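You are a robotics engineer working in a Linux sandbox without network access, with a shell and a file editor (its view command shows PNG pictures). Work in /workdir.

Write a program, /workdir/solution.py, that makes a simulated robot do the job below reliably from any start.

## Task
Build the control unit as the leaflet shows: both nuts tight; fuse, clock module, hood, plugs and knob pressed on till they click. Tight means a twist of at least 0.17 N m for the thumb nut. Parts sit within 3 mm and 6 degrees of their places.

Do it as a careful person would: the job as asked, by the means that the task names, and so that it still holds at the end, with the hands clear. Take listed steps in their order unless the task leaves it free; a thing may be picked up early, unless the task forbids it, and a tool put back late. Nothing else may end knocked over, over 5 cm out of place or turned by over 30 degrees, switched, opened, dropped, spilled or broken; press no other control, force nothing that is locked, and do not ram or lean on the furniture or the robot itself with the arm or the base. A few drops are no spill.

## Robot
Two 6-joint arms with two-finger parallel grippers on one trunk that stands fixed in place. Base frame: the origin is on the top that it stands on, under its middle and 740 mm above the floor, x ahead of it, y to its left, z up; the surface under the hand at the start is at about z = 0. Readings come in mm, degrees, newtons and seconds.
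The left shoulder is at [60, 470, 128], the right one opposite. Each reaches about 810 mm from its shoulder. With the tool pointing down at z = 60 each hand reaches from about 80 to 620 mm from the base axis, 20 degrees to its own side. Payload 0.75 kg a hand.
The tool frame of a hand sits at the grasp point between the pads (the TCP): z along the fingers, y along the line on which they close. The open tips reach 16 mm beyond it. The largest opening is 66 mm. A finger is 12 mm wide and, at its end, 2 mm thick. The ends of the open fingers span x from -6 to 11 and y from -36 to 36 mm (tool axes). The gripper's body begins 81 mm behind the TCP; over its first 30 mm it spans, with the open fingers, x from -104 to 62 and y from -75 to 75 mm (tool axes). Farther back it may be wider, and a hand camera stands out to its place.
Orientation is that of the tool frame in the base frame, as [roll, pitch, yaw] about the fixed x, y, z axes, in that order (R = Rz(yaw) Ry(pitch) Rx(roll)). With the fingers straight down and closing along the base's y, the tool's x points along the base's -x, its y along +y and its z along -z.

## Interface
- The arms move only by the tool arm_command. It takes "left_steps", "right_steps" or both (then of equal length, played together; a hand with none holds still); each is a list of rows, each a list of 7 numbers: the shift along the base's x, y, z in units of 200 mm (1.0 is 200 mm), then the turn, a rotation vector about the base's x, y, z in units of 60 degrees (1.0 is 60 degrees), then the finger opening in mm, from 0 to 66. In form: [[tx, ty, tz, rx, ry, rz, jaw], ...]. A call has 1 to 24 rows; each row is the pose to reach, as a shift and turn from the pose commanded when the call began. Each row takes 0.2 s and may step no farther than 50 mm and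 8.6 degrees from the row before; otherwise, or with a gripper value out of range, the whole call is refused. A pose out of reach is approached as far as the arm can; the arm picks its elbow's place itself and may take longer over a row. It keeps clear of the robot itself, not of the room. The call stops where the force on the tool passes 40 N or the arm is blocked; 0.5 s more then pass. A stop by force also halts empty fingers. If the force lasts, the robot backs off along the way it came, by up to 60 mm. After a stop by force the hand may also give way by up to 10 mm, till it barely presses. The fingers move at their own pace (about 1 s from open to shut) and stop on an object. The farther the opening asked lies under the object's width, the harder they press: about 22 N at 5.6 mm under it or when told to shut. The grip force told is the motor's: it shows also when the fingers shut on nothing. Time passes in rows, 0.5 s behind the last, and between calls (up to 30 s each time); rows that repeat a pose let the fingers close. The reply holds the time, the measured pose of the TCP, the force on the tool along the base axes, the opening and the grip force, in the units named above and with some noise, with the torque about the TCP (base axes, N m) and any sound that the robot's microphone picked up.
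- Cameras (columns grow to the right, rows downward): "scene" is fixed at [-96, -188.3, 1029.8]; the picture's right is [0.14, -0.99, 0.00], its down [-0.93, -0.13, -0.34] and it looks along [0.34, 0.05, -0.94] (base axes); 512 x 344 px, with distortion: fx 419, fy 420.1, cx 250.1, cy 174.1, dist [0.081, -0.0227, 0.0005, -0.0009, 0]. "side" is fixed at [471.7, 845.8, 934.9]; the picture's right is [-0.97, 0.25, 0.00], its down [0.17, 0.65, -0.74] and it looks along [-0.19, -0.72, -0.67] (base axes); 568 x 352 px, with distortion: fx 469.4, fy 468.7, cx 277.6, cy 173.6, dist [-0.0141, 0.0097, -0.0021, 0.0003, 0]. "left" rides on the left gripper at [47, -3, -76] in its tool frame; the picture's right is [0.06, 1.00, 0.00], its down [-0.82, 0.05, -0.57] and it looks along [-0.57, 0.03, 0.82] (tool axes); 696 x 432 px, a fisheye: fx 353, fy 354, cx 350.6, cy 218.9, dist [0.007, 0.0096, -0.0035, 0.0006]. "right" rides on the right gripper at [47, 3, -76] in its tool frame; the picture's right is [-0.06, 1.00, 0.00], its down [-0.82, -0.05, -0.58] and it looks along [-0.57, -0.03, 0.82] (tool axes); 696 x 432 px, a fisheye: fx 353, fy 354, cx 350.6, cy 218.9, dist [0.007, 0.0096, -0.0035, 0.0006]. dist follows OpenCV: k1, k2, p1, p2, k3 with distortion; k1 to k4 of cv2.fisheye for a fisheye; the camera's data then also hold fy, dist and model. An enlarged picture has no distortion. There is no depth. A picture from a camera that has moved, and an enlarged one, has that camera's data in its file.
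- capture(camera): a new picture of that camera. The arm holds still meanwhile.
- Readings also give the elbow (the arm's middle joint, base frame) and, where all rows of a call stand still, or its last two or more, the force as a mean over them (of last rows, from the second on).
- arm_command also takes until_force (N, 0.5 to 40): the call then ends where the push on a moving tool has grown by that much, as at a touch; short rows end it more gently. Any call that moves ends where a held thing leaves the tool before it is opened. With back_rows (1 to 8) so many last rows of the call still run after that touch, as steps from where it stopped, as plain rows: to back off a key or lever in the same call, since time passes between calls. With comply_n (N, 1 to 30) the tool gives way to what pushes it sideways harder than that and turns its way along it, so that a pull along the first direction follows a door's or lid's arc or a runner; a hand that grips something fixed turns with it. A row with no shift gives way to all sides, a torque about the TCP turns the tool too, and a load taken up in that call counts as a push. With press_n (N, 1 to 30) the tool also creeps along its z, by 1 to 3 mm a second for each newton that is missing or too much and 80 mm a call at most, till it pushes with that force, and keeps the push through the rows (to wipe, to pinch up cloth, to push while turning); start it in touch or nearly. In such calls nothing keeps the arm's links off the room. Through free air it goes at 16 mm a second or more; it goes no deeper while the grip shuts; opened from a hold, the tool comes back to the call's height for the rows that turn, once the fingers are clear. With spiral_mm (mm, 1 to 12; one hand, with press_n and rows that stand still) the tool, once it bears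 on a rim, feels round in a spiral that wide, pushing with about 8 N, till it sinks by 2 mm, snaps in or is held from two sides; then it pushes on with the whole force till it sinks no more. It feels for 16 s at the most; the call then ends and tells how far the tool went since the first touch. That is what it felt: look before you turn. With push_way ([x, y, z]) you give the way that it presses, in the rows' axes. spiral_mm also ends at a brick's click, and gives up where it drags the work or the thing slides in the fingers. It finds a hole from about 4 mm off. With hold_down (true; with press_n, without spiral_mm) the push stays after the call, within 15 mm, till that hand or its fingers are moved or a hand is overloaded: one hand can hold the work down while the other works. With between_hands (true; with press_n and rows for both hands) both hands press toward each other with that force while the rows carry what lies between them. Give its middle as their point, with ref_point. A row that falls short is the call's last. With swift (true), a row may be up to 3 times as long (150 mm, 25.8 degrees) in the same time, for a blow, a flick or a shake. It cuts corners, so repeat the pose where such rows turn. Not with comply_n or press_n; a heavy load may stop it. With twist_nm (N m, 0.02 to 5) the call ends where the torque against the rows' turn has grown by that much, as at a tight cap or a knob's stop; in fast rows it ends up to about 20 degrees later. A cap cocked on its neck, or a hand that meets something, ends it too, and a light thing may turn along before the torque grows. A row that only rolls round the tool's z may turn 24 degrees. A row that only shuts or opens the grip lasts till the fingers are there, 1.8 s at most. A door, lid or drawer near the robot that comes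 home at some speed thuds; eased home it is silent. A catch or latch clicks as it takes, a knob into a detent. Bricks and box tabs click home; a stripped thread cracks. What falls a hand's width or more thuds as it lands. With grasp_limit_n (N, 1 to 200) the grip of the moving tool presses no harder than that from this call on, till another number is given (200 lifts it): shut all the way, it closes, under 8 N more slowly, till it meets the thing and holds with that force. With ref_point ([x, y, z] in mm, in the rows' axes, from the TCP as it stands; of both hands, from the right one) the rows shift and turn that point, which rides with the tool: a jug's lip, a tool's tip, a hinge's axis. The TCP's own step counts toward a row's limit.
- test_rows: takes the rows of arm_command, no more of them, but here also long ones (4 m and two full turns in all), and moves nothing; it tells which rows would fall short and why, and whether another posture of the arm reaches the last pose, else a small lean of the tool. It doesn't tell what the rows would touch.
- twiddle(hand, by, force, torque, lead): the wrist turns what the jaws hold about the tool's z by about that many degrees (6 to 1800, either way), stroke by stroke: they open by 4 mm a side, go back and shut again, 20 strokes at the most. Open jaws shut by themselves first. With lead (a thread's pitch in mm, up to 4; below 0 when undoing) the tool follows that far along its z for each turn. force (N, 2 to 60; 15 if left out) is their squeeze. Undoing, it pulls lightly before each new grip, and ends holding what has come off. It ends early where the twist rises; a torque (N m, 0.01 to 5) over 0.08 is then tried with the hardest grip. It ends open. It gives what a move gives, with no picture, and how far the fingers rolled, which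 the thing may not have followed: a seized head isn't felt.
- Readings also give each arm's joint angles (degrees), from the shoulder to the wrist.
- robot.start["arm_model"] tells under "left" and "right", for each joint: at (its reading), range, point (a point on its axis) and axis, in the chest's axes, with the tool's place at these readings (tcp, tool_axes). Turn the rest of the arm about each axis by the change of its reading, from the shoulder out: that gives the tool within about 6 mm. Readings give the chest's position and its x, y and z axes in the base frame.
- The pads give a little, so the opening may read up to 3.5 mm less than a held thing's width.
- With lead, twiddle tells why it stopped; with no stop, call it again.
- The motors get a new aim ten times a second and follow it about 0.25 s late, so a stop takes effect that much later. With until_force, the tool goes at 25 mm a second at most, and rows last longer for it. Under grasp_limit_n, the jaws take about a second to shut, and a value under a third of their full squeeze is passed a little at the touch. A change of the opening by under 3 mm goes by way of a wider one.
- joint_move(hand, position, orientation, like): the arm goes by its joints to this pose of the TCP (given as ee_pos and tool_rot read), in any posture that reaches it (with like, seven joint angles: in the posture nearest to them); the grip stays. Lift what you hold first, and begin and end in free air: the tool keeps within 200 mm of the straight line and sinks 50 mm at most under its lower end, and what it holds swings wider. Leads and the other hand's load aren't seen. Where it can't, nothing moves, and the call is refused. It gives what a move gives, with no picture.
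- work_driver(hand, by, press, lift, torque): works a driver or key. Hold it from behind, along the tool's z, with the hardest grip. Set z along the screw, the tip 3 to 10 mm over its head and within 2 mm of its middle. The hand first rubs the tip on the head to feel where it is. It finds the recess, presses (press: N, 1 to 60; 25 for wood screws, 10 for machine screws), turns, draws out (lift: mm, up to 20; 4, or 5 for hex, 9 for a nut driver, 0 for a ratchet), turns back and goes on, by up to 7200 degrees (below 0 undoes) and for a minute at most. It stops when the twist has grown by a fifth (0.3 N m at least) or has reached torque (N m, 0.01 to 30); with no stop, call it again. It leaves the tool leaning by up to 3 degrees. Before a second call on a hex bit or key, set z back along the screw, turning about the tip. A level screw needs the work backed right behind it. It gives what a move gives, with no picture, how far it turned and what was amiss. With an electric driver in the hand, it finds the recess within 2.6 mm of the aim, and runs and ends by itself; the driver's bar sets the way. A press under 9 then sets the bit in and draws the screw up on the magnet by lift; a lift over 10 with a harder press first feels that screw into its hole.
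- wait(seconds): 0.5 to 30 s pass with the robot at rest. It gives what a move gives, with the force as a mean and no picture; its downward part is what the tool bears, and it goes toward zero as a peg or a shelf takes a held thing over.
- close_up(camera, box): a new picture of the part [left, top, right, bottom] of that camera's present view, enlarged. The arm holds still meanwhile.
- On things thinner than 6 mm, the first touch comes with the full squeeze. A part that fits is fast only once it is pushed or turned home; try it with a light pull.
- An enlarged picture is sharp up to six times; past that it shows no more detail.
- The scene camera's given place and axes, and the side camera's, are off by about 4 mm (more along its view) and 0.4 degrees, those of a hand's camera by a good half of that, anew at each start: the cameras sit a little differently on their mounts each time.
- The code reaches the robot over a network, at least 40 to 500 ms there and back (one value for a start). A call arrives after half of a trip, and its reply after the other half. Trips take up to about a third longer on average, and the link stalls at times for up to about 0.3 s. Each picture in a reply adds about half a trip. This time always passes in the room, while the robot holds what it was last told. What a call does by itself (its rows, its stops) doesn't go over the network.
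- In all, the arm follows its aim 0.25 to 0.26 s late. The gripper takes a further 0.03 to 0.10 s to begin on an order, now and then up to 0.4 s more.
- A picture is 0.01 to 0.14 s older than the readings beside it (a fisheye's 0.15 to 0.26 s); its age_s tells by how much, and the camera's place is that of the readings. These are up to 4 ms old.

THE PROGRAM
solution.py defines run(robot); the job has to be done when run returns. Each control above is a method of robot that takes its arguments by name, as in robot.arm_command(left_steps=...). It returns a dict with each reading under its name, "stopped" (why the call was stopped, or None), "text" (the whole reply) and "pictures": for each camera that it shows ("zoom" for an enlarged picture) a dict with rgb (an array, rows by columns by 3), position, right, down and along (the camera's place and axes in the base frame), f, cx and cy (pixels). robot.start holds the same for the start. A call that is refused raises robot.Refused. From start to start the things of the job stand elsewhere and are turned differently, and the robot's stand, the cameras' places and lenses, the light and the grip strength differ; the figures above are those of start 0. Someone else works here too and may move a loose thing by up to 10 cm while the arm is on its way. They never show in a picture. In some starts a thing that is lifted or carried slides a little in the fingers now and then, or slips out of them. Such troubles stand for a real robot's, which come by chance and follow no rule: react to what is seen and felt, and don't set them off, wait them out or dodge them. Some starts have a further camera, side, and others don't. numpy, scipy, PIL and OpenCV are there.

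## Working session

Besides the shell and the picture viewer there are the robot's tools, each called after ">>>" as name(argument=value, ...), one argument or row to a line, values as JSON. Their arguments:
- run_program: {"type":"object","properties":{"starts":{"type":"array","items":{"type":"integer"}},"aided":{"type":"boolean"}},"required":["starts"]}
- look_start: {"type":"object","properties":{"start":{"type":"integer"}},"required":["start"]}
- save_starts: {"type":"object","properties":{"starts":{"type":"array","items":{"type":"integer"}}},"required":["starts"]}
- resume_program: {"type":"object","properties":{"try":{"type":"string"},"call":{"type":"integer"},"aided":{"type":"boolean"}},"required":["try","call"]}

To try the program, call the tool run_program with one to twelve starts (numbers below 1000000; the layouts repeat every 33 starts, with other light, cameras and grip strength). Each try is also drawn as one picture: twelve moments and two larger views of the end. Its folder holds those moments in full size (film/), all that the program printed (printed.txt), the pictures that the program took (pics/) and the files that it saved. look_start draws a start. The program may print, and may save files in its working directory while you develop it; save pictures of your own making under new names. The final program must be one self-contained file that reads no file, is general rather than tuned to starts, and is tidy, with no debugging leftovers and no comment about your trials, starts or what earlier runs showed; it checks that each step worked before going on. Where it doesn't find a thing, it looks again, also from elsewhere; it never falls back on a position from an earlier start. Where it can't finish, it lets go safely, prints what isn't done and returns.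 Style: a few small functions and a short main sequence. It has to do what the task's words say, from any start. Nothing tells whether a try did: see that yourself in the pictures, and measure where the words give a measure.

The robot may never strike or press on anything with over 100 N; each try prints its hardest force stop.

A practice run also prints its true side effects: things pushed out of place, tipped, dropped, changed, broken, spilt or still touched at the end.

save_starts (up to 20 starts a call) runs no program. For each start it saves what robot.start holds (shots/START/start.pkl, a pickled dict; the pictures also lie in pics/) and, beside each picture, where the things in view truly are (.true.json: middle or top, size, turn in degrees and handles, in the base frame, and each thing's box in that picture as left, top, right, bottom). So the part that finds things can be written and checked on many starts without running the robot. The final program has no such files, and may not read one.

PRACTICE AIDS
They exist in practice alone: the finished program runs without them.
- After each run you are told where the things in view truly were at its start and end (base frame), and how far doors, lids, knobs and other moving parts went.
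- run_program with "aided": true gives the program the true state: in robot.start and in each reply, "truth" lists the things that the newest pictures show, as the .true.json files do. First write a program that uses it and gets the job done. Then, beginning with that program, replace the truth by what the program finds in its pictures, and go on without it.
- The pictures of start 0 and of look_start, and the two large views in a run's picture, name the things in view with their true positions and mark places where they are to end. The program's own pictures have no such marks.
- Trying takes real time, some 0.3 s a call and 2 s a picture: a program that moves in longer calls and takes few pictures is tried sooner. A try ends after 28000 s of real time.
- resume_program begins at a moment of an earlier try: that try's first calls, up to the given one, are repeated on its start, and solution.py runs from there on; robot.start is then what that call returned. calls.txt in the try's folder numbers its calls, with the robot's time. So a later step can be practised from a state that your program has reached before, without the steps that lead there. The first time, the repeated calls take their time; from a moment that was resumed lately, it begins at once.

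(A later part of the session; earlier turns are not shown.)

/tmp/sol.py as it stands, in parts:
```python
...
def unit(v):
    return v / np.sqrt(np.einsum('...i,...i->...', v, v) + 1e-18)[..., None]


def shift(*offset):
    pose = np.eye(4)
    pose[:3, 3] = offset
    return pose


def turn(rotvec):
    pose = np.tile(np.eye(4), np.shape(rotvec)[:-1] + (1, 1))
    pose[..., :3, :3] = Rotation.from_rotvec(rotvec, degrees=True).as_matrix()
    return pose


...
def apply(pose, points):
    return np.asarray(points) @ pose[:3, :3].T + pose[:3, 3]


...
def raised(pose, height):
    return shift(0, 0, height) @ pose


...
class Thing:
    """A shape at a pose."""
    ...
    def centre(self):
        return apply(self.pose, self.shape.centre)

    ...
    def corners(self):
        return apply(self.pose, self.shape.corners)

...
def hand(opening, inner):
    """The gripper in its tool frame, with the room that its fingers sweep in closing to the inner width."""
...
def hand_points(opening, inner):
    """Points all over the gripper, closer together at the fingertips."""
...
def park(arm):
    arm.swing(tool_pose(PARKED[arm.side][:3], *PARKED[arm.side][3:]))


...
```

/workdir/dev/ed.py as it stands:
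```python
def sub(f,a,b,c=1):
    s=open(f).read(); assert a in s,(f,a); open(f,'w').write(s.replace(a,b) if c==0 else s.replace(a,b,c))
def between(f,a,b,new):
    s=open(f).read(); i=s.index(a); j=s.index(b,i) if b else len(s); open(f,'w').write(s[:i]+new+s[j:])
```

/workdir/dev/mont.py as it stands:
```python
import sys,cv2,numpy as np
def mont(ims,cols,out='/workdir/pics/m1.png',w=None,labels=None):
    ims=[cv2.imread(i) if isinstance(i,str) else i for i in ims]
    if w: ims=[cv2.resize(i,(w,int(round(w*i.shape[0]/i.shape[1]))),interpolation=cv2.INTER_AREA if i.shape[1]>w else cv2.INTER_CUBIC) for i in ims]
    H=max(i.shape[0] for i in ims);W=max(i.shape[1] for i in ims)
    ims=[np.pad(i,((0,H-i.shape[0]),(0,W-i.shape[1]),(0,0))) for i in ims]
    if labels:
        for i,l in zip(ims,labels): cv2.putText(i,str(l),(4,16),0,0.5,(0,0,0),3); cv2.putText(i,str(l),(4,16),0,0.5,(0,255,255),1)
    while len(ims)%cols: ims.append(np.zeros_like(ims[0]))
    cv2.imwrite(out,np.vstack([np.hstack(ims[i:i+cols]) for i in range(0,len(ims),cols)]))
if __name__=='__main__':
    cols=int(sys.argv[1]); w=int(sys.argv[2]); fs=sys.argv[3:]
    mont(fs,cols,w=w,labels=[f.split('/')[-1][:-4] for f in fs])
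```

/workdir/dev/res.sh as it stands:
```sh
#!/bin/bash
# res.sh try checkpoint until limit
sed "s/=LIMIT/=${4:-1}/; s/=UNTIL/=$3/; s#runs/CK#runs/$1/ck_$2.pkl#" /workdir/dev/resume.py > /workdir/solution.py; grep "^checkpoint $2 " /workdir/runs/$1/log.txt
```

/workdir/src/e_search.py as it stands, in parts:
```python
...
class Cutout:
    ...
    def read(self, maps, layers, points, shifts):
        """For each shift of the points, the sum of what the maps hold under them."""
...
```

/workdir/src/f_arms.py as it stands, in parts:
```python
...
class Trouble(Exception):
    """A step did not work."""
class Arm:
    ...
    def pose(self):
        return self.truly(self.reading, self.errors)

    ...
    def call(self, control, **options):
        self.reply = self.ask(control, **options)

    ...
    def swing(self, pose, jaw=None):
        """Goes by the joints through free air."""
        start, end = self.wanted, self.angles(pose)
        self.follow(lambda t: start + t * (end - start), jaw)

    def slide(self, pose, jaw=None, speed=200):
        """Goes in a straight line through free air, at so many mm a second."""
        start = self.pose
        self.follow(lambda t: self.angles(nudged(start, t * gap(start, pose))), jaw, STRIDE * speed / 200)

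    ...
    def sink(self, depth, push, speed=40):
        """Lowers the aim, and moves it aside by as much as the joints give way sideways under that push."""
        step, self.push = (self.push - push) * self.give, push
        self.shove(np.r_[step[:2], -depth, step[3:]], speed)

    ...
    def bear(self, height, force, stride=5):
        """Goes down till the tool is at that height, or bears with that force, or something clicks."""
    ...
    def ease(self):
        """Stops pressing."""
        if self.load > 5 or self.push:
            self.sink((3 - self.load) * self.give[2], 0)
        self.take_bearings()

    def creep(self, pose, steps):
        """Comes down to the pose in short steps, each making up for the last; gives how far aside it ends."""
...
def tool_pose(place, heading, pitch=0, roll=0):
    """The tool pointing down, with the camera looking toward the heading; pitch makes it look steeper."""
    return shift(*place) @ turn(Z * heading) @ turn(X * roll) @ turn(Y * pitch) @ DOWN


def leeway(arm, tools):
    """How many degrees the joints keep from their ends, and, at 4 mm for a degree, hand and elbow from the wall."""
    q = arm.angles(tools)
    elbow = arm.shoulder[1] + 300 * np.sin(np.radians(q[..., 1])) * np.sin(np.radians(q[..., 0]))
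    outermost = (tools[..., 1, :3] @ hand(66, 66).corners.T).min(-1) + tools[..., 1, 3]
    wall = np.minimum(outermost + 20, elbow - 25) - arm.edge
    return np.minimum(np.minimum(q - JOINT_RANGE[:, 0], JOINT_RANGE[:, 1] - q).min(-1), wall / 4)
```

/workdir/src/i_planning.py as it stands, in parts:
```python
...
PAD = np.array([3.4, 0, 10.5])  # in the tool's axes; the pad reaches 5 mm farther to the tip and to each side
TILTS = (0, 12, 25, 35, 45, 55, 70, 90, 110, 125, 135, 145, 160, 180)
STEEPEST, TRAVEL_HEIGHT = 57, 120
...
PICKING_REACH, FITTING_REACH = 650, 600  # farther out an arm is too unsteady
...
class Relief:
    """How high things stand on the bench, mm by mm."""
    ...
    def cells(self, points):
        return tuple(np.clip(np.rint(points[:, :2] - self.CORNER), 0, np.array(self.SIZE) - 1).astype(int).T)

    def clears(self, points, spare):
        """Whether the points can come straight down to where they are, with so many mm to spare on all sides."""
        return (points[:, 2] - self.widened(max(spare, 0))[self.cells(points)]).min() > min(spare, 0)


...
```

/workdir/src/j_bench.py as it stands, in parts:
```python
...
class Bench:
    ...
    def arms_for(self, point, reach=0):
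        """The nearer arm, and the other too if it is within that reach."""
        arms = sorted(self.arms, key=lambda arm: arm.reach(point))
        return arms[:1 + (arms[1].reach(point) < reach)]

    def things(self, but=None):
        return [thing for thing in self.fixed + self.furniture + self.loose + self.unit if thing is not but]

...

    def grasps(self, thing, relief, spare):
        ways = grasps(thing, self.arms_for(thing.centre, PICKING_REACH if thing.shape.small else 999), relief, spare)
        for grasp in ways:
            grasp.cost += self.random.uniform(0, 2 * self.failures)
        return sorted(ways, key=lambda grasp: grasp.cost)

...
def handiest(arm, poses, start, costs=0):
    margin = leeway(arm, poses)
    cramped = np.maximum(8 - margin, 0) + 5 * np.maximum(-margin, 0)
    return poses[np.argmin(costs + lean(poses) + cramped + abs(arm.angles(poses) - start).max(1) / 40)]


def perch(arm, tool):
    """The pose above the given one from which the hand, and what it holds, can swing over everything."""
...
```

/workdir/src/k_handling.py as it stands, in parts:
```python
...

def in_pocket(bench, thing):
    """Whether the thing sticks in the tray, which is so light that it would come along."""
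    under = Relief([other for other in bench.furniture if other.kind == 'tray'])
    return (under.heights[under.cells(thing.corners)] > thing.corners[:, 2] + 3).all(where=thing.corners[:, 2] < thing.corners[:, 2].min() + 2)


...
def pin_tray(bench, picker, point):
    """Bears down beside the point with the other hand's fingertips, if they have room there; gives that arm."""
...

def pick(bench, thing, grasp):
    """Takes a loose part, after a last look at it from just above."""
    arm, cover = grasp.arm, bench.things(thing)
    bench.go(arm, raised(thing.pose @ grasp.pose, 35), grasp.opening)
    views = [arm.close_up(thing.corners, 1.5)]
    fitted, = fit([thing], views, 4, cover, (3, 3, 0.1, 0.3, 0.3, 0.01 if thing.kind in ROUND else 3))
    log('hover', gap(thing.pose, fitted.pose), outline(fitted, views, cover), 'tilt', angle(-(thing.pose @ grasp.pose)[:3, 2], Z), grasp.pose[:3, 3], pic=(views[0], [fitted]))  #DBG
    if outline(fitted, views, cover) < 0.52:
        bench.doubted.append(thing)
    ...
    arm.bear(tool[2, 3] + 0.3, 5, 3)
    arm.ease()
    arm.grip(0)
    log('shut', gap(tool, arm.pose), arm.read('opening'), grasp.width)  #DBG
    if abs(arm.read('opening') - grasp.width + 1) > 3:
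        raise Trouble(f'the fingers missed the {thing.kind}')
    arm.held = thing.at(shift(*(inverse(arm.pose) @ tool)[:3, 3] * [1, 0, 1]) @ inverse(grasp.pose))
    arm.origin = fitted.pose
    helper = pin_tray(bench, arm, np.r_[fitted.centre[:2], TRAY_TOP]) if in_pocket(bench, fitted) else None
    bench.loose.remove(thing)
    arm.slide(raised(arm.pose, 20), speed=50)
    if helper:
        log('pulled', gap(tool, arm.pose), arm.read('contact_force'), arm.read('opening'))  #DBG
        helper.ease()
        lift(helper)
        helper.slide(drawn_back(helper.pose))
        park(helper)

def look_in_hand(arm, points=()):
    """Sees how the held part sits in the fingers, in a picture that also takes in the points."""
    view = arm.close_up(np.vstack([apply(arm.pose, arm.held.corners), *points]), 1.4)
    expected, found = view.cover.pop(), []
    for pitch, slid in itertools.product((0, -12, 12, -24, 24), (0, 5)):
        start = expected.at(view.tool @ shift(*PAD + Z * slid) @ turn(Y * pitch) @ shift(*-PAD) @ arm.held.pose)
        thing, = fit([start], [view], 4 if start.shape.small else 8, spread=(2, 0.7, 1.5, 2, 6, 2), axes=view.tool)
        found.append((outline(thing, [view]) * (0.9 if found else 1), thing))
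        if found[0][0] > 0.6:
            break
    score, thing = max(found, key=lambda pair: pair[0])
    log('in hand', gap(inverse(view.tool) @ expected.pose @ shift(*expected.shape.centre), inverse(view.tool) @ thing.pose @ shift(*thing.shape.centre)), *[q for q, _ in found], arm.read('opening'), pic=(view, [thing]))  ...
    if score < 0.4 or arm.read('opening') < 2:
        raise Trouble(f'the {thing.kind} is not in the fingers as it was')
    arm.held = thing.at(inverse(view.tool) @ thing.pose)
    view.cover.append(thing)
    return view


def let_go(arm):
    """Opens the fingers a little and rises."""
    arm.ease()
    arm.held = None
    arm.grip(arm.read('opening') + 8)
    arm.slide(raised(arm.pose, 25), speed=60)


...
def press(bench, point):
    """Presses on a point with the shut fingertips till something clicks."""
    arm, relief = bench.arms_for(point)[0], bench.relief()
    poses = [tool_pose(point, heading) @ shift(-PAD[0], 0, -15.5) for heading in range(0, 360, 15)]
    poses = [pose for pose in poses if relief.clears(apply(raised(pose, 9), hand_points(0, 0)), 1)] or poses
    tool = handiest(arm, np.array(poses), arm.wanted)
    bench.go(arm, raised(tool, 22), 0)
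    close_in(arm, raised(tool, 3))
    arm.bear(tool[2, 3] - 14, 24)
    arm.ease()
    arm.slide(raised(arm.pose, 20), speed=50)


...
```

```bash
cd /workdir && cut -c1-250 runs/032_start18/log.txt; python3 dev/mont.py 4 350 runs/032_start18/x_*.jpg
```

```text
examine left [ 0.2  0.2  0.5  0.3  0.5 -0.3] tilt 0.57 0.74 0.73 o 0.85 [ 0.   0.  -0.1] [p1]
[[ -0.    1.   -0.  296.6]
 [  0.8   0.   -0.6 184.6]
 [ -0.6  -0.   -0.8  32.8]
 [  0.    0.    0.    1. ]] [[-0.  -1.   0.   0. ]
 [-0.8  0.   0.6 -3.2]
 [-0.6 -0.  -0.8 25.6]
 [ 0.   0.   0.   1. ]]
  creep [  0.8  -1.1 -19.9   0.2   0.   -0.2] [ 1.3 -0.1]
  creep [-0.7  0.1 -9.8  0.2  0.  -0.2] [-0.5 -0.5]
  creep [-0.3 -0.2  0.1  0.2  0.  -0.3] [-0.1 -0.4]
a [-0.8  0.6 -0.8  0.   0.1 -0. ] [-1.4, 0.5, 2.5] [-0.07, -0.09, 0.01] 18.00 [([297.0, 180.0, 17.0], 179.0)] 21.00
  creep [  1.5   2.2 -17.9  -0.    0.1   0.5] [ 2.6 -0.5]
  creep [ 2.8  2.2 -4.1  0.5 -0.2 -0. ] [ 3.1 -1.8]
  creep [ 2.5  1.5 -0.1  0.6 -0.3 -0.2] [ 2.4 -1.8]
  bear 11.31 [-3.6, -5.8, 5.5] [1.2 1.4]
  bear 11.23 [-0.7, 0.3, 5.1] [0.2 0.1]
  bear 11.28 [-2.0, -4.7, 9.5] [0.1 0. ]
  bear 11.23 [-2.0, -3.4, 9.6] [-0.   0.2]
  bear 11.25 [-4.5, -8.1, 15.7] [0.1 0. ]
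  bear 11.34 [1.4, 6.7, 11.6] [-0.1 -0. ]
  bear 11.18 [-3.6, -10.7, 21.7] [ 0.1 -0.1]
pinned 40 [-0.8  0.2  3.2 -0.1  0.3  0.6] [-3.6, -10.7, 21.7]
  bear 30.70 [2.2, 5.5, 15.3] [-0.1  0.1]
  bear 30.55 [-4.5, -12.3, 23.7] [-0.   0.1]
  bear 30.61 [-0.4, -1.3, 22.0] [-0.1  0.2]
  bear 30.62 [-4.8, -10.7, 25.5] [-0.  0.]
  bear 30.55 [-2.6, -6.7, 28.7] [ 0.1 -0.1]
b [-0.8  0.6 -0.8  0.   0.1 -0. ] [-1.4, 0.5, 2.5] [-0.07, -0.09, 0.01] 18.00 [([297.0, 180.0, 17.0], 179.0)] 21.00
c0 [-0.5  0.7 -0.9  0.1  0.2 -0.1] [-0.2, 2.5, 2.1] [0.05, 0.02, -0.02] 18.00 [([297.0, 180.0, 17.0], 180.0)] 20.80
c1 [-0.5  0.8 -0.9  0.1  0.2 -0.1] [-0.2, 2.6, -1.3] [0.07, -0.03, 0.01] 18.00 [([297.0, 180.0, 17.0], 179.0)] 21.00
c2 [-0.4  0.8 -0.8  0.   0.2 -0.1] [1.4, 2.5, -2.3] [0.09, 0.05, -0.21] 18.00 [([298.0, 180.0, 17.0], 180.0)] 21.10
c3 [-0.3  0.9 -0.7 -0.1  0.2  0. ] [-0.6, 2.5, -7.6] [0.2, -0.12, -0.09] 18.00 [([298.0, 180.0, 18.0], 180.0)] 20.90
c4 [-0.3  1.  -0.4 -0.2  0.3 -0. ] [-0.6, 3.4, -9.4] [0.19, -0.12, -0.07] 18.00 [([298.0, 180.0, 18.0], 180.0)] 21.50
c5 [-0.2  0.9 -0.3 -0.2  0.3 -0. ] [-0.6, 5.7, -8.2] [0.22, 0.08, -0.07] 18.00 [([298.0, 180.0, 18.0], 180.0)] 20.90
c6 [-0.1  1.  -0.  -0.3  0.3 -0. ] [-1.9, 5.1, -13.4] [0.3, -0.07, 0.06] 18.00 [([298.0, 180.0, 18.0], 179.0)] 20.30
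c7 [ 0.1  0.8  0.6 -0.4  0.5  0.3] [-2.1, 6.4, -14.1] [0.27, 0.06, 0.0] 18.00 [([298.0, 180.0, 19.0], 180.0)] 20.90
d [ 1.   0.8  2.2 -0.5  0.4  0.3] [-1.9, 7.1, -11.2] [0.22, 0.03, 0.03] 18.00 [([299.0, 180.0, 20.0], 180.0)] 21.20
```

```bash
cd /workdir && python3 dev/mont.py 2 600 runs/032_start18/x_{a,c7,d,scene}.jpg
```

```text
(no output)
```

View /workdir/pics/m1.png

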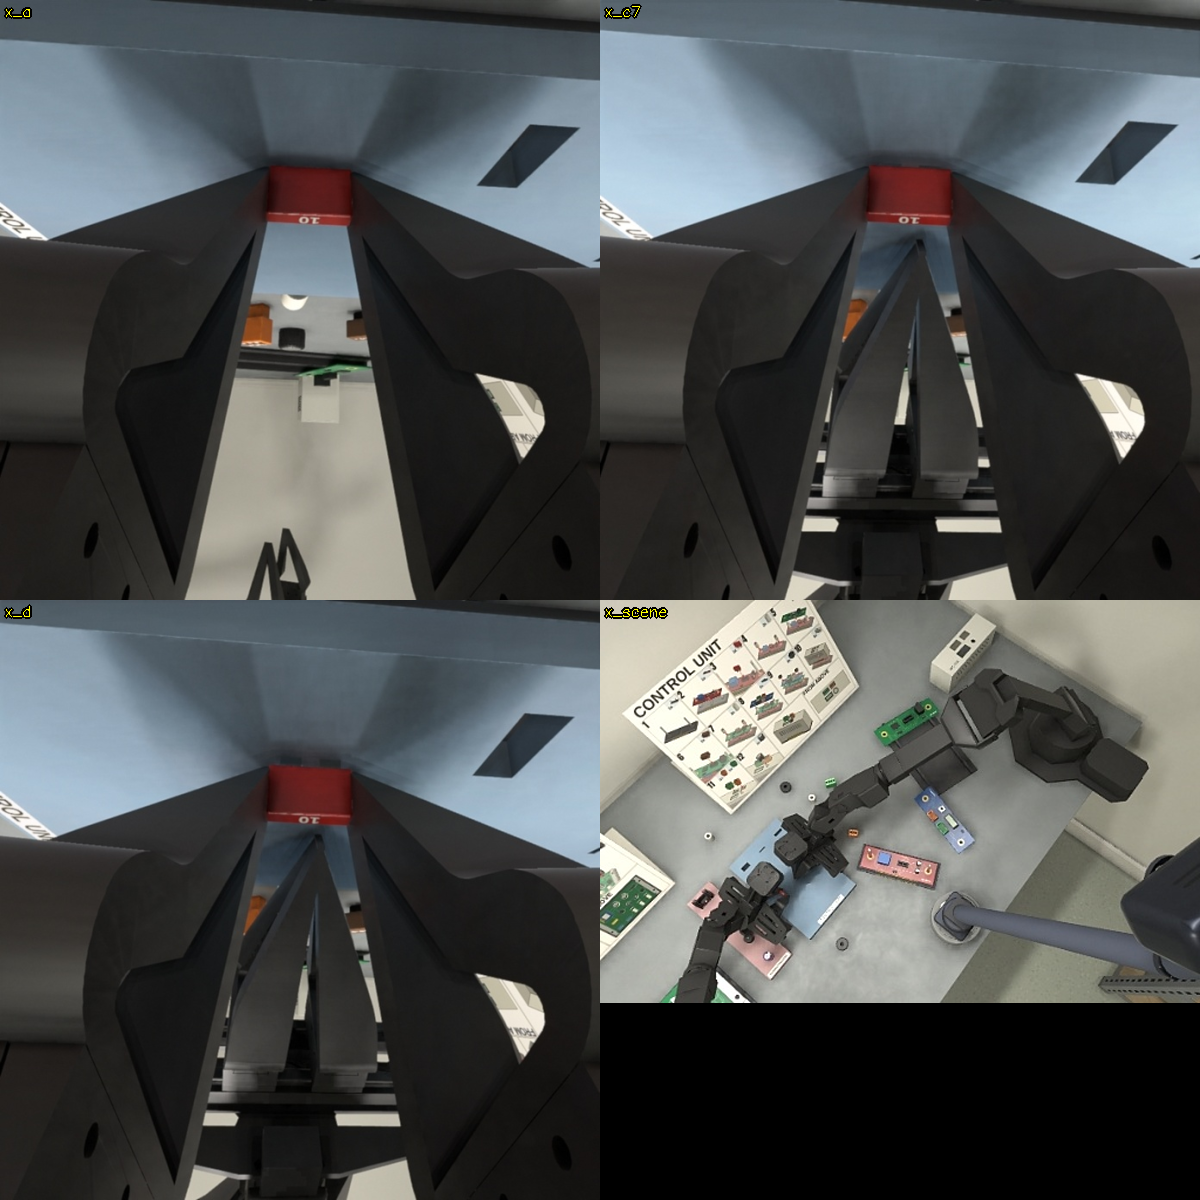

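```bash
cd /workdir && python3 - <<'E'
import sys; sys.path[:0]=['/workdir/dev']
from ed import *
f='src/k_handling.py'
s=open(f).read()
a=s.index('def in_pocket'); b=s.index('def pick(')
s=s[:a]+'''def pinning_pose(bench, arm, picker, point):
    """The pose with the shut fingertips on the tray as near to the point as the other hand lets them, or None."""
    relief = Relief(bench.things() + [Thing(hand(66, 0), picker.pose)])
    ahead = np.degrees(np.arctan2(*(point - arm.shoulder)[1::-1]))
    for away in range(24, 73, 8):
        spots = np.array([point - away * turn(Z * (ahead + side))[:3, 0] for side in range(-90, 91, 30)])
        poses = [tool_pose(spot, ahead + heading, pitch) @ shift(*-TIP) for spot in spots[relief.heights[relief.cells(spots)] > 12]
                 for heading in range(-30, 31, 15) for pitch in (-15, -30, -45)]
        poses = [pose for pose in poses if leeway(arm, pose) > 3 and relief.clears(apply(raised(pose, 4), hand_points(0, 0)), 6)]
        if poses:
            return handiest(arm, np.array(poses), arm.wanted)


def pull_out(bench, picker, thing):
    """Draws a part slowly out of the tray, which is so light that the other hand has to hold it down."""
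    helper = next(arm for arm in bench.arms if arm is not picker)
    tool = pinning_pose(bench, helper, picker, np.r_[thing.centre[:2], TRAY_TOP])
    if tool is None:
        return
    above, height = perch(helper, tool), picker.pose[2, 3]
    behind = shift(*-200 * unit(tool[:3, 2] * [1, 1, 0])) @ above
    helper.swing(behind, 0)
    try:
        helper.slide(above, speed=100)
        helper.slide(raised(tool, 20), speed=100)
        helper.creep(raised(tool, 3), 2)
        helper.bear(tool[2, 3] - 8, 22)
        log('pinned', tool[:3, 3] - thing.centre, gap(tool, helper.pose), helper.read('contact_force'))  #DBG
        for _ in range(50):
            picker.sink(-2 * (picker.load > -14), min(picker.load - 3, 0))
            picker.call('wait', seconds=1.5)
            log(' pull', picker.pose[2, 3] - height, picker.read('contact_force'), picker.read('opening'))  #DBG
            if picker.pose[2, 3] > height + 12:
                return
        let_go(picker)
        raise Trouble(f'the {thing.kind} sticks in the tray')
    finally:
        helper.ease()
        helper.slide(above)
        helper.slide(behind)
        park(helper)


'''+s[b:]
open(f,'w').write(s)
between(f,"    helper = pin_tray(","def look_in_hand",'''    if bench.sticks(thing):
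        pull_out(bench, arm, thing)
    bench.loose.remove(thing)
    arm.slide(raised(arm.pose, 20), speed=50)


''')
sub(f,"tool_pose(point, heading) @ shift(-PAD[0], 0, -15.5)","tool_pose(point, heading) @ shift(*-TIP)")
sub('src/i_planning.py',"TILTS = (","TIP = np.array([3.4, 0, 15.5])\nTILTS = (")
sub('src/j_bench.py','''    def grasps(self, thing, relief, spare):
        ways = grasps(thing, self.arms_for(thing.centre, PICKING_REACH if thing.shape.small else 999), relief, spare)
        for grasp in ways:
            grasp.cost += self.random.uniform(0, 2 * self.failures)
''','''    def sticks(self, thing):
        """Whether the thing's foot is sunk in the tray."""
        foot = thing.corners[thing.corners[:, 2] < thing.corners[:, 2].min() + 2]
        return thing.shape.small and foot[:, 2].max() < TRAY_TOP - 2 and any(
            (abs(tray.own(foot)[:, :2]) < tray.shape.size[:2] / 2 - 3).all() for tray in self.furniture if tray.kind == 'tray')

    def grasps(self, thing, relief, spare):
        """The ways to pick the thing up. Where it sticks, the hand should lean away to leave room for the other."""
        ways = grasps(thing, self.arms_for(thing.centre, PICKING_REACH if thing.shape.small else 999), relief, spare)
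        for grasp in ways:
            toward_other = (thing.pose @ grasp.pose)[1, 2] * np.sign(grasp.arm.shoulder[1])
            grasp.cost += self.random.uniform(0, 2 * self.failures) + 15 * max(toward_other, -0.55) * self.sticks(thing)
''')
E
sed -n '/^def pick/,/^def let_go/p' src/k_handling.py | head -40; cat dev/ed.py; dev/res.sh 028_start18 1 3 2
```

```text
def pick(bench, thing, grasp):
    """Takes a loose part, after a last look at it from just above."""
    arm, cover = grasp.arm, bench.things(thing)
    bench.go(arm, raised(thing.pose @ grasp.pose, 35), grasp.opening)
    views = [arm.close_up(thing.corners, 1.5)]
    fitted, = fit([thing], views, 4, cover, (3, 3, 0.1, 0.3, 0.3, 0.01 if thing.kind in ROUND else 3))
    log('hover', gap(thing.pose, fitted.pose), outline(fitted, views, cover), 'tilt', angle(-(thing.pose @ grasp.pose)[:3, 2], Z), grasp.pose[:3, 3], pic=(views[0], [fitted]))  #DBG
    if outline(fitted, views, cover) < 0.52:
        bench.doubted.append(thing)
        raise Trouble(f'the {thing.kind} is not where it was')
    tool = fitted.pose @ grasp.pose
    arm.slide(raised(tool, 20), speed=80)
    arm.creep(tool, 2)
    arm.bear(tool[2, 3] + 0.3, 5, 3)
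    arm.ease()
    arm.grip(0)
    log('shut', gap(tool, arm.pose), arm.read('opening'), grasp.width)  #DBG
    if abs(arm.read('opening') - grasp.width + 1) > 3:
        raise Trouble(f'the fingers missed the {thing.kind}')
    arm.held = thing.at(shift(*(inverse(arm.pose) @ tool)[:3, 3] * [1, 0, 1]) @ inverse(grasp.pose))
    arm.origin = fitted.pose
    if bench.sticks(thing):
        pull_out(bench, arm, thing)
    bench.loose.remove(thing)
    arm.slide(raised(arm.pose, 20), speed=50)


def look_in_hand(arm, points=()):
    """Sees how the held part sits in the fingers, in a picture that also takes in the points."""
    view = arm.close_up(np.vstack([apply(arm.pose, arm.held.corners), *points]), 1.4)
    expected, found = view.cover.pop(), []
    for pitch, slid in itertools.product((0, -12, 12, -24, 24), (0, 5)):
        start = expected.at(view.tool @ shift(*PAD + Z * slid) @ turn(Y * pitch) @ shift(*-PAD) @ arm.held.pose)
        thing, = fit([start], [view], 4 if start.shape.small else 8, spread=(2, 0.7, 1.5, 2, 6, 2), axes=view.tool)
        found.append((outline(thing, [view]) * (0.9 if found else 1), thing))
        if found[0][0] > 0.6:
            break
    score, thing = max(found, key=lambda pair: pair[0])
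    log('in hand', gap(inverse(view.tool) @ expected.pose @ shift(*expected.shape.centre), inverse(view.tool) @ thing.pose @ shift(*thing.shape.centre)), *[q for q, _ in found], arm.read('opening'), pic=(view, [thing]))  #DBG
    if score < 0.4 or arm.read('opening') < 2:
def sub(f,a,b,c=1):
    s=open(f).read(); assert a in s,(f,a); open(f,'w').write(s.replace(a,b) if c==0 else s.replace(a,b,c))
def between(f,a,b,new):
    s=open(f).read(); i=s.index(a); j=s.index(b,i) if b else len(s); open(f,'w').write(s[:i]+new+s[j:])
checkpoint 1 call 97 clock 184.60
```

```bash
cd /workdir && python3 - <<'E'
import sys; sys.path[:0]=['/workdir/dev']
from ed import *
sub('src/j_bench.py','''        for grasp in ways:
            toward_other = (thing.pose @ grasp.pose)[1, 2] * np.sign(grasp.arm.shoulder[1])
            grasp.cost += self.random.uniform(0, 2 * self.failures) + 15 * max(toward_other, -0.55) * self.sticks(thing)
''','''        for grasp in ways:
            grasp.cost += self.random.uniform(0, 2 * self.failures)
        for grasp in ways if self.sticks(thing) else []:
            grasp.cost += 15 * max((thing.pose @ grasp.pose)[1, 2] * np.sign(grasp.arm.shoulder[1]), -0.55)
''')
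E
```

```text
(no output)
```

>>> resume_program(
  try="028_start18",
  call=97,
  aided=true,
)

```text
start 18: the program ran to its end; ended at 458 s after 159 calls; force stops 0; side effects: none; picture: runs/033_start18/film.png
truly, at the start (base frame, mm): control unit base middle [156.0, -12.0, 36.0], turned -156.0 degrees; supply board middle [277.0, -266.0, 22.0], turned -107.0 degrees; logic board middle [352.0, -288.0, 21.0], turned -107.0 degrees; display board middle [145.0, -150.0, 22.0], turned -14.0 degrees; spacer middle [372.0, 247.0, 11.0], turned -43.0 degrees; spacer middle [396.0, -10.0, 11.0], turned 79.0 degrees; spacer middle [298.0, 51.0, 7.0], turned 176.0 degrees; spacer middle [507.0, 189.0, 11.0], turned -134.0 degrees; thumb nut middle [146.0, 180.0, 7.0], turned 158.0 degrees; thumb nut middle [461.0, 6.0, 7.0], turned -66.0 degrees; blade fuse middle [297.0, 180.0, 17.0], turned 179.0 degrees; clock module middle [347.0, -9.0, 9.0], turned 39.0 degrees; terminal plug middle [388.0, -62.0, 13.0], turned -122.0 degrees; terminal plug middle [274.0, -6.0, 13.0], turned 32.0 degrees; control knob middle [299.0, -87.0, 8.0], turned -105.0 degrees; control unit hood middle [353.0, -498.0, 38.0], turned -90.0 degrees
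truly, at the end (base frame, mm): control unit base middle [156.0, -13.0, 36.0], turned -156.0 degrees; supply board middle [156.0, -14.0, 24.0], turned -156.0 degrees; logic board middle [352.0, -289.0, 21.0], turned -107.0 degrees; display board middle [145.0, -150.0, 22.0], turned -14.0 degrees; spacer middle [372.0, 247.0, 11.0], turned -43.0 degrees; spacer middle [396.0, -10.0, 11.0], turned 79.0 degrees; spacer middle [214.0, 9.0, 28.0], turned -125.0 degrees; spacer middle [507.0, 189.0, 11.0], turned -134.0 degrees; thumb nut middle [146.0, 180.0, 7.0], turned 158.0 degrees; thumb nut middle [461.0, 6.0, 7.0], turned -66.0 degrees; blade fuse middle [150.0, -19.0, 28.0], turned -156.0 degrees; clock module middle [347.0, -9.0, 9.0], turned 39.0 degrees; terminal plug middle [388.0, -62.0, 13.0], turned -122.0 degrees; terminal plug middle [274.0, -6.0, 13.0], turned 32.0 degrees; control knob middle [299.0, -87.0, 8.0], turned -105.0 degrees; control unit hood middle [353.0, -498.0, 38.0], turned -90.0 degrees
Not done: spacer, logic board, clock module, spacer, spacer, display board, nut, nut, hood, green plug, orange plug, knob
```

```bash
cd /workdir && grep -v "creep\|bear" runs/033_start18/log.txt | cut -c1-200
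```

```text
examine left [ 0.3  0.1  0.7  0.4  0.2 -0.2] tilt 0.45 0.74 0.74 o 0.86 [ 0.   0.  -0.2] [p1]
hover [ 0.2 -0.3  0.  -0.   0.   0.2] 0.89 tilt 11.94 [-0.   1.1 26. ] [p2]
shut [-1.   1.4 -2.   0.3  0.3  0.2] 18.20 18.70
   ** right hand out of reach, approached as far as the arm can: row 18 (row 18: the arm would meet the robot's body; short by 9.0 mm and 1.0 degrees)
pinned [-55.5 -46.7  10.4] [ 0.2  2.9  3.1  0.3 -0.1 -0.5] [-0.7, -3.6, 23.4]
 pull -0.20 [-1.1, 2.3, -0.5] 18.20
 pull -0.09 [-0.4, 2.3, -0.6] 18.20
 pull 0.01 [0.9, 0.5, -5.5] 18.20
 pull 0.11 [1.7, -0.1, -2.7] 18.20
 pull 0.41 [3.3, -1.9, -6.9] 18.20
 pull 0.61 [1.3, -1.4, -8.9] 18.20
 pull 0.90 [0.7, 1.3, -8.8] 18.20
 pull 1.71 [1.5, -1.5, -12.3] 18.20
 pull 2.11 [0.9, 1.6, -11.0] 18.20
 pull 2.81 [3.8, -1.1, -14.2] 18.20
 pull 3.21 [0.6, 1.6, -13.6] 18.20
 pull 4.02 [0.8, 1.5, -15.5] 18.20
 pull 4.92 [0.1, 4.0, -8.9] 18.20
 pull 15.09 [0.9, -0.1, -3.0] 18.20
   ** right hand out of reach, approached as far as the arm can: row 7 (row 7: the arm would meet the robot's body; short by 5.0 mm and 0.0 degrees)
in hand [ 0.2  0.5  0.4 -0.3 -0.5 -0.1] 0.83 18.20 [p3]
track [ 0.5 -0.2  3.4  0.3  0.1  0.1] 1.72 1 0.70 0.70 [p4]
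guide [ 0.1 -0.1 -0.  -0.  -0.  -0.1] 0.68
 close in 1.34 [ 0.6  1.1 -0.6 -0.7 -0.8  0.6]
 close in 1.05 [ 0.8 -0.4  0.9 -0.3 -0.1 -0.4]
 close in 0.32 [-0.1 -0.   0.3 -0.4  0.1 -0.4]
in hand [ 0.5  0.   0.2  0.   6.  -0.2] 0.72 18.20 [p5]
probe [ 0.   1.9  1.   5.3  2.5 -0.3] [6. 6.] [-1.5, 0.7, 6.3]
   ** heard: snap
home -0.69 [-0.8, -1.7, 14.9]
checkpoint 2 call 188 clock 348.70
examine left [  -1.6  -22.3    0.4   -4.    -0.7 -179.7] tilt 90.63 0.66 0.66 o 0.69 [-0.   0.  -0.2] [p6]
hover [ 0.2  1.3 -0.  -0.   0.  -0. ] 0.76 tilt 35.02 [ 0.  11.  17.2] [p7]
shut [ 1.5  1.6  0.2 -0.4  0.3  0.3] 13.10 14
in hand [ 1.   0.5  1.  -0.   2.4  0. ] 0.87 13.10 [p8]
track [-0.5  0.1 -0.6 -0.1  0.1 -0.1] 1.08 1 0.66 0.66 [p9]
guide [ 0.6  0.2 -0.  -0.   0.  -0. ] 0.58
 close in 0.19 [ 0.1 -0.2 -0.8  0.8  0.7 -0.3]
in hand [-0.1  0.   0.2  0.   0.1  0. ] 0.88 13.10 [p10]
probe [ 0.7 -0.9 53.8  0.1  0.5 -0.5] [1.6 1.7] [0.4, 0.2, 9.1]
in hand [-0.  -0.   0.1 -0.1 -0.1 -0.1] 0.87 13.10 [p11]
track [ 0.3 -0.5 -0.1  0.1 -0.  -0.2] 0.94 1 0.70 0.70 [p12]
guide [ 0.5  0.4 -0.  -0.  -0.   0. ] 0.57
 close in 1.63 [ 1.2 -1.2  0.5  0.2  0.3  0.1]
 close in 0.94 [-1.   0.4 -0.4 -0.8 -0.7 -0.6]
 close in 0.68 [ 0.2  0.   5.1 -0.7 -0.5  0.7]
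in hand [-0.  -0.   0.   0.   0.1  0. ] 0.88 13.10 [p13]
probe [ 0.3 -0.4 49.  -0.9 -0.9  1.1] [6.5 6.3] [2.1, -0.9, 2.4]
home 0.49 [0.6, 0.1, 3.7]
track [-0.1 -0.4 -0.8 -0.1 -0.2  0.2] 0.12 1 0.72 0.72 [p14]
placed [ 0.5 -0.1  0.2 -0.4  0.2 -3.9] 0.71 0.51 [p15]
checkpoint 3 call 255 clock 453.20
```

```bash
cd /workdir; cp -r src bak/src_run033; for s in 12 16; do echo == $s; grep -v "creep\|bear" runs/028_start$s/log.txt | grep -B9 -A8 "TROUBLE.*\(unit is not\|not home\)" | cut -c1-200; done
```

```text
== 12
home 0.01 [0.6, 3.0, 5.5]
track [ 0.4 -0.1 -0.1  0.   0.1  0.2] 0.54 1 0.70 0.70 [p27]
placed [ 0.1 -0.2  0.5 -0.2 -0.2  0.5] 0.65 0.59 [p28]
checkpoint 4 call 241 clock 463.10
examine right [-0.2 -0.2  0.4 -0.   0.5 -0.1] tilt 0.47 0.33 o 0.52 [0. 0. 0.] [p29]
hover [ 0.5  0.2  0.  -0.1  0.   0. ] 0.71 tilt 0.52 [34.6  6.  20. ] [p30]
shut [-0.6 -0.5 -0.5 -0.3  0.2  0. ] 17.80 18.40
in hand [-0.   0.1  0.2 -0.1 -0.5  0.4] 0.67 17.80 [p31]
track [ 1.7  1.4 -0.3 -0.1  0.1  0.2] 0.23 27 0.41 0.42 [p32]
TROUBLE logic board: the unit is not where it was 
down [-0.6  0.1  1.1 -0.2  0.1 -0. ]
survey tray:0.41 foam:0.46 rack:0.49 hood:0.54 logi:0.47 disp:0.42 cloc:0.61 nut:0.59 gree:0.57 nut:0.57 spac:0.48 oran:0.47 spac:0.45 knob:0.34
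track [ 0.  -0.   0.4  0.1 -0.2  0.1] 0.45 54 0.08 0.55 [p33]
placed [ 0.6  1.4 -5.7  2.4  0.2  0.4] 0.07 0.00 [p34]
examine right [-0.3 -0.6  0.  -1.   0.3 -0.1] tilt 0.74 0.39 o 0.56 [0. 0. 0.] [p35]
hover [ 0.4  0.  -0.   0.   0.  -0. ] 0.55 tilt 0.78 [41.4  6.  20. ] [p36]
shut [-0.2  0.3 -0.5 -0.1 -0.1  0.3] 17.80 18.40
in hand [ 0.1  0.4  0.7  0.4 -0.8  0.4] 0.60 0.53 0.39 0.26 0.23 0.28 0.17 0.18 0.24 0.26 17.80 [p37]
== 16
examine left [ 0.2  0.3  0.5 -0.9  2.   0.3] tilt 87.87 0.84 0.84 o 0.88 [-0.  -0.  -0.9] [p8]
hover [ 0.2  0.1 -0.  -0.  -0.  -0.1] 0.82 tilt 12.00 [-3.5 15.1  9.7] [p9]
shut [-0.6  0.8  0.2  0.   0.3 -0.2] 17.50 18.60
down [-1.3  0.8  1.5  0.1 -0.1 -0.4]
examine left [-0.9  1.1  0.1  3.3 -0.6  0.4] tilt 86.70 0.80 0.81 o 0.83 [ 0.   0.  -0.5] [p10]
hover [ 0.9 -4.6  0.   0.  -0.  -0.1] 0.77 tilt 54.95 [-0.  14.  21.7] [p11]
shut [ 0.8 -1.8  2.3 -0.1  0.  -0.3] 18.00 18.70
in hand [-0.7  0.   0.2  0.2  6.9 -0.4] 0.84 18.00 [p12]
track [-0.7 -0.4  0.9 -0.  -0.   0.1] 0.13 27 0.39 0.39 [p13]
TROUBLE fuse: the unit is not where it was 
down [ 0.7 -1.2  1.3 -1.2  0.1 -0.2]
survey tray:0.37 foam:0.46 rack:0.55 hood:0.53 logi:0.56 disp:0.51 cloc:0.59 spac:0.58 spac:0.54 spac:0.54 spac:0.54 nut:0.53 gree:0.50 oran:0.49 fuse:0.43 nut:0.35 knob:0.34
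track [ 0.7  0.4 -0.9  0.1 -0.1 -0. ] -0.87 1 0.75 0.75 [p14]
placed [-1.1 -0.   5.2  3.6  6.  -2. ] 0.30 0.12 [p15]
   ** left hand out of reach, approached as far as the arm can: row 8 (row 8: the arm would meet the robot's body; short by 3.0 mm and 8.0 degrees)
examine left [ 0.1  0.5  0.9  2.5 -3.  -0.6] tilt 87.53 0.72 0.76 o 0.80 [ 0.  0. -1.] [p16]
   ** left hand out of reach, approached as far as the arm can: row 4 (row 4: the arm would meet the robot's body; short by 17.0 mm and 7.0 degrees)
hover [ 1.  -4.   0.  -0.   0.   1.2] 0.73 tilt 54.97 [-0.  14.  21.7] [p17]
--
in hand [-0.4  0.4 -0.3  0.9  6.6 -0.7] 0.85 18.10 [p18]
track [-0.5 -0.2  1.2 -0.1  0.2  0. ] 0.29 27 0.54 0.55 [p19]
guide [ 0.2 -0.1  0.  -0.  -0.   0. ] 0.66
 close in 0.42 [-0.1  0.3  0.7 -0.2  0.2  0.3]
in hand [ 0.5  0.1 -0.1  0.2  2.7 -0.2] 0.86 18.10 [p20]
probe [ 0.6 -0.3  3.2 -0.3 -2.6  0.5] [3.7 3.8] [0.6, -2.9, 3.1]
home -2.49 [-2.4, 8.8, 23.7]
track [ 0.6 -0.6  0.2 -0.  -0.  -0.1] 0.51 1 0.69 0.69 [p21]
placed [ 1.1 -1.3 18.1  0.4 -4.4  0.2] 0.27 0.14 [p22]
TROUBLE fuse: the fuse is not home 
survey tray:0.37 foam:0.45 rack:0.53 hood:0.54 logi:0.55 disp:0.52 fuse:0.59 cloc:0.58 spac:0.57 spac:0.55 spac:0.54 spac:0.53 oran:0.52 nut:0.49 gree:0.49 nut:0.40 knob:0.35
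track [ 0.6  0.2 -0.1  0.  -0.1 -0.1] -0.11 1 0.76 0.76 [p23]
placed [ 3.1  2.8 -1.1  9.8  2.8  1. ] 0.24 0.17 [p24]
examine right [ 0.7 -0.1  1.2  1.6 -2.5 -0.4] tilt 88.32 0.84 0.87 o 0.90 [ 0.  -0.  -1.3] [p25]
hover [-0.1 -0.2 -0.  -0.  -0.1  0.8] 0.89 tilt 45.02 [ 0.  15.1 20. ] [p26]
shut [-0.8  0.1  1.   0.5 -0.4  0.2] 18.10 18.70
in hand [-0.7 -0.  -0.2 -0.1  0.   0.2] 0.88 18.10 [p27]
track [-0.2 -0.4 -0.1  0.   0.  -0.4] -0.26 1 0.69 0.69 [p28]
```

```bash
cd /workdir && python3 dev/mont.py 3 480 runs/028_start12/p03[12]*.jpg runs/028_start16/p013*.jpg runs/028_start16/p0{19,20,22}*.jpg;  grep -A14 "p20" runs/028_start16/log.txt | cut -c1-160; grep -h "^track" runs/028_start*/log.txt | awk '{print $(NF-1)}' | sort -n | awk '{a[NR]=$1} END{for(i=1;i<=25;i++) printf "%s ",a[i]; print NR, a[int(NR/2)]}'
```

```text
in hand [ 0.5  0.1 -0.1  0.2  2.7 -0.2] 0.86 18.10 [p20]
probe [ 0.6 -0.3  3.2 -0.3 -2.6  0.5] [3.7 3.8] [0.6, -2.9, 3.1]
  bear 8.09 [-1.1, 0.7, 5.4] [-0.2 -1.1]
  bear 7.92 [-0.2, -0.9, 8.5] [-0.3 -0.3]
  bear 7.76 [0.5, 0.1, 11.8] [-0.2  0.4]
  bear 7.87 [-0.7, 3.9, 12.4] [-0.2  0.4]
  bear 7.67 [-1.6, 5.3, 16.9] [ 0.  -0.5]
  bear 7.59 [-0.8, 3.9, 17.9] [0.1 0. ]
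  bear 3.60 [0.2, -2.8, 21.7] [-0.5 -0.1]
  bear 3.59 [-1.0, 3.4, 20.8] [-0.1  0.1]
  bear 3.51 [-2.4, 8.8, 23.7] [ 0.1 -0.1]
home -2.49 [-2.4, 8.8, 23.7]
track [ 0.6 -0.6  0.2 -0.  -0.  -0.1] 0.51 1 0.69 0.69 [p21]
placed [ 1.1 -1.3 18.1  0.4 -4.4  0.2] 0.27 0.14 [p22]
TROUBLE fuse: the fuse is not home 
0.39 0.42 0.43 0.45 0.45 0.47 0.48 0.48 0.48 0.49 0.49 0.50 0.50 0.51 0.51 0.52 0.52 0.52 0.53 0.54 0.54 0.54 0.55 0.55 0.55 389 0.68
```

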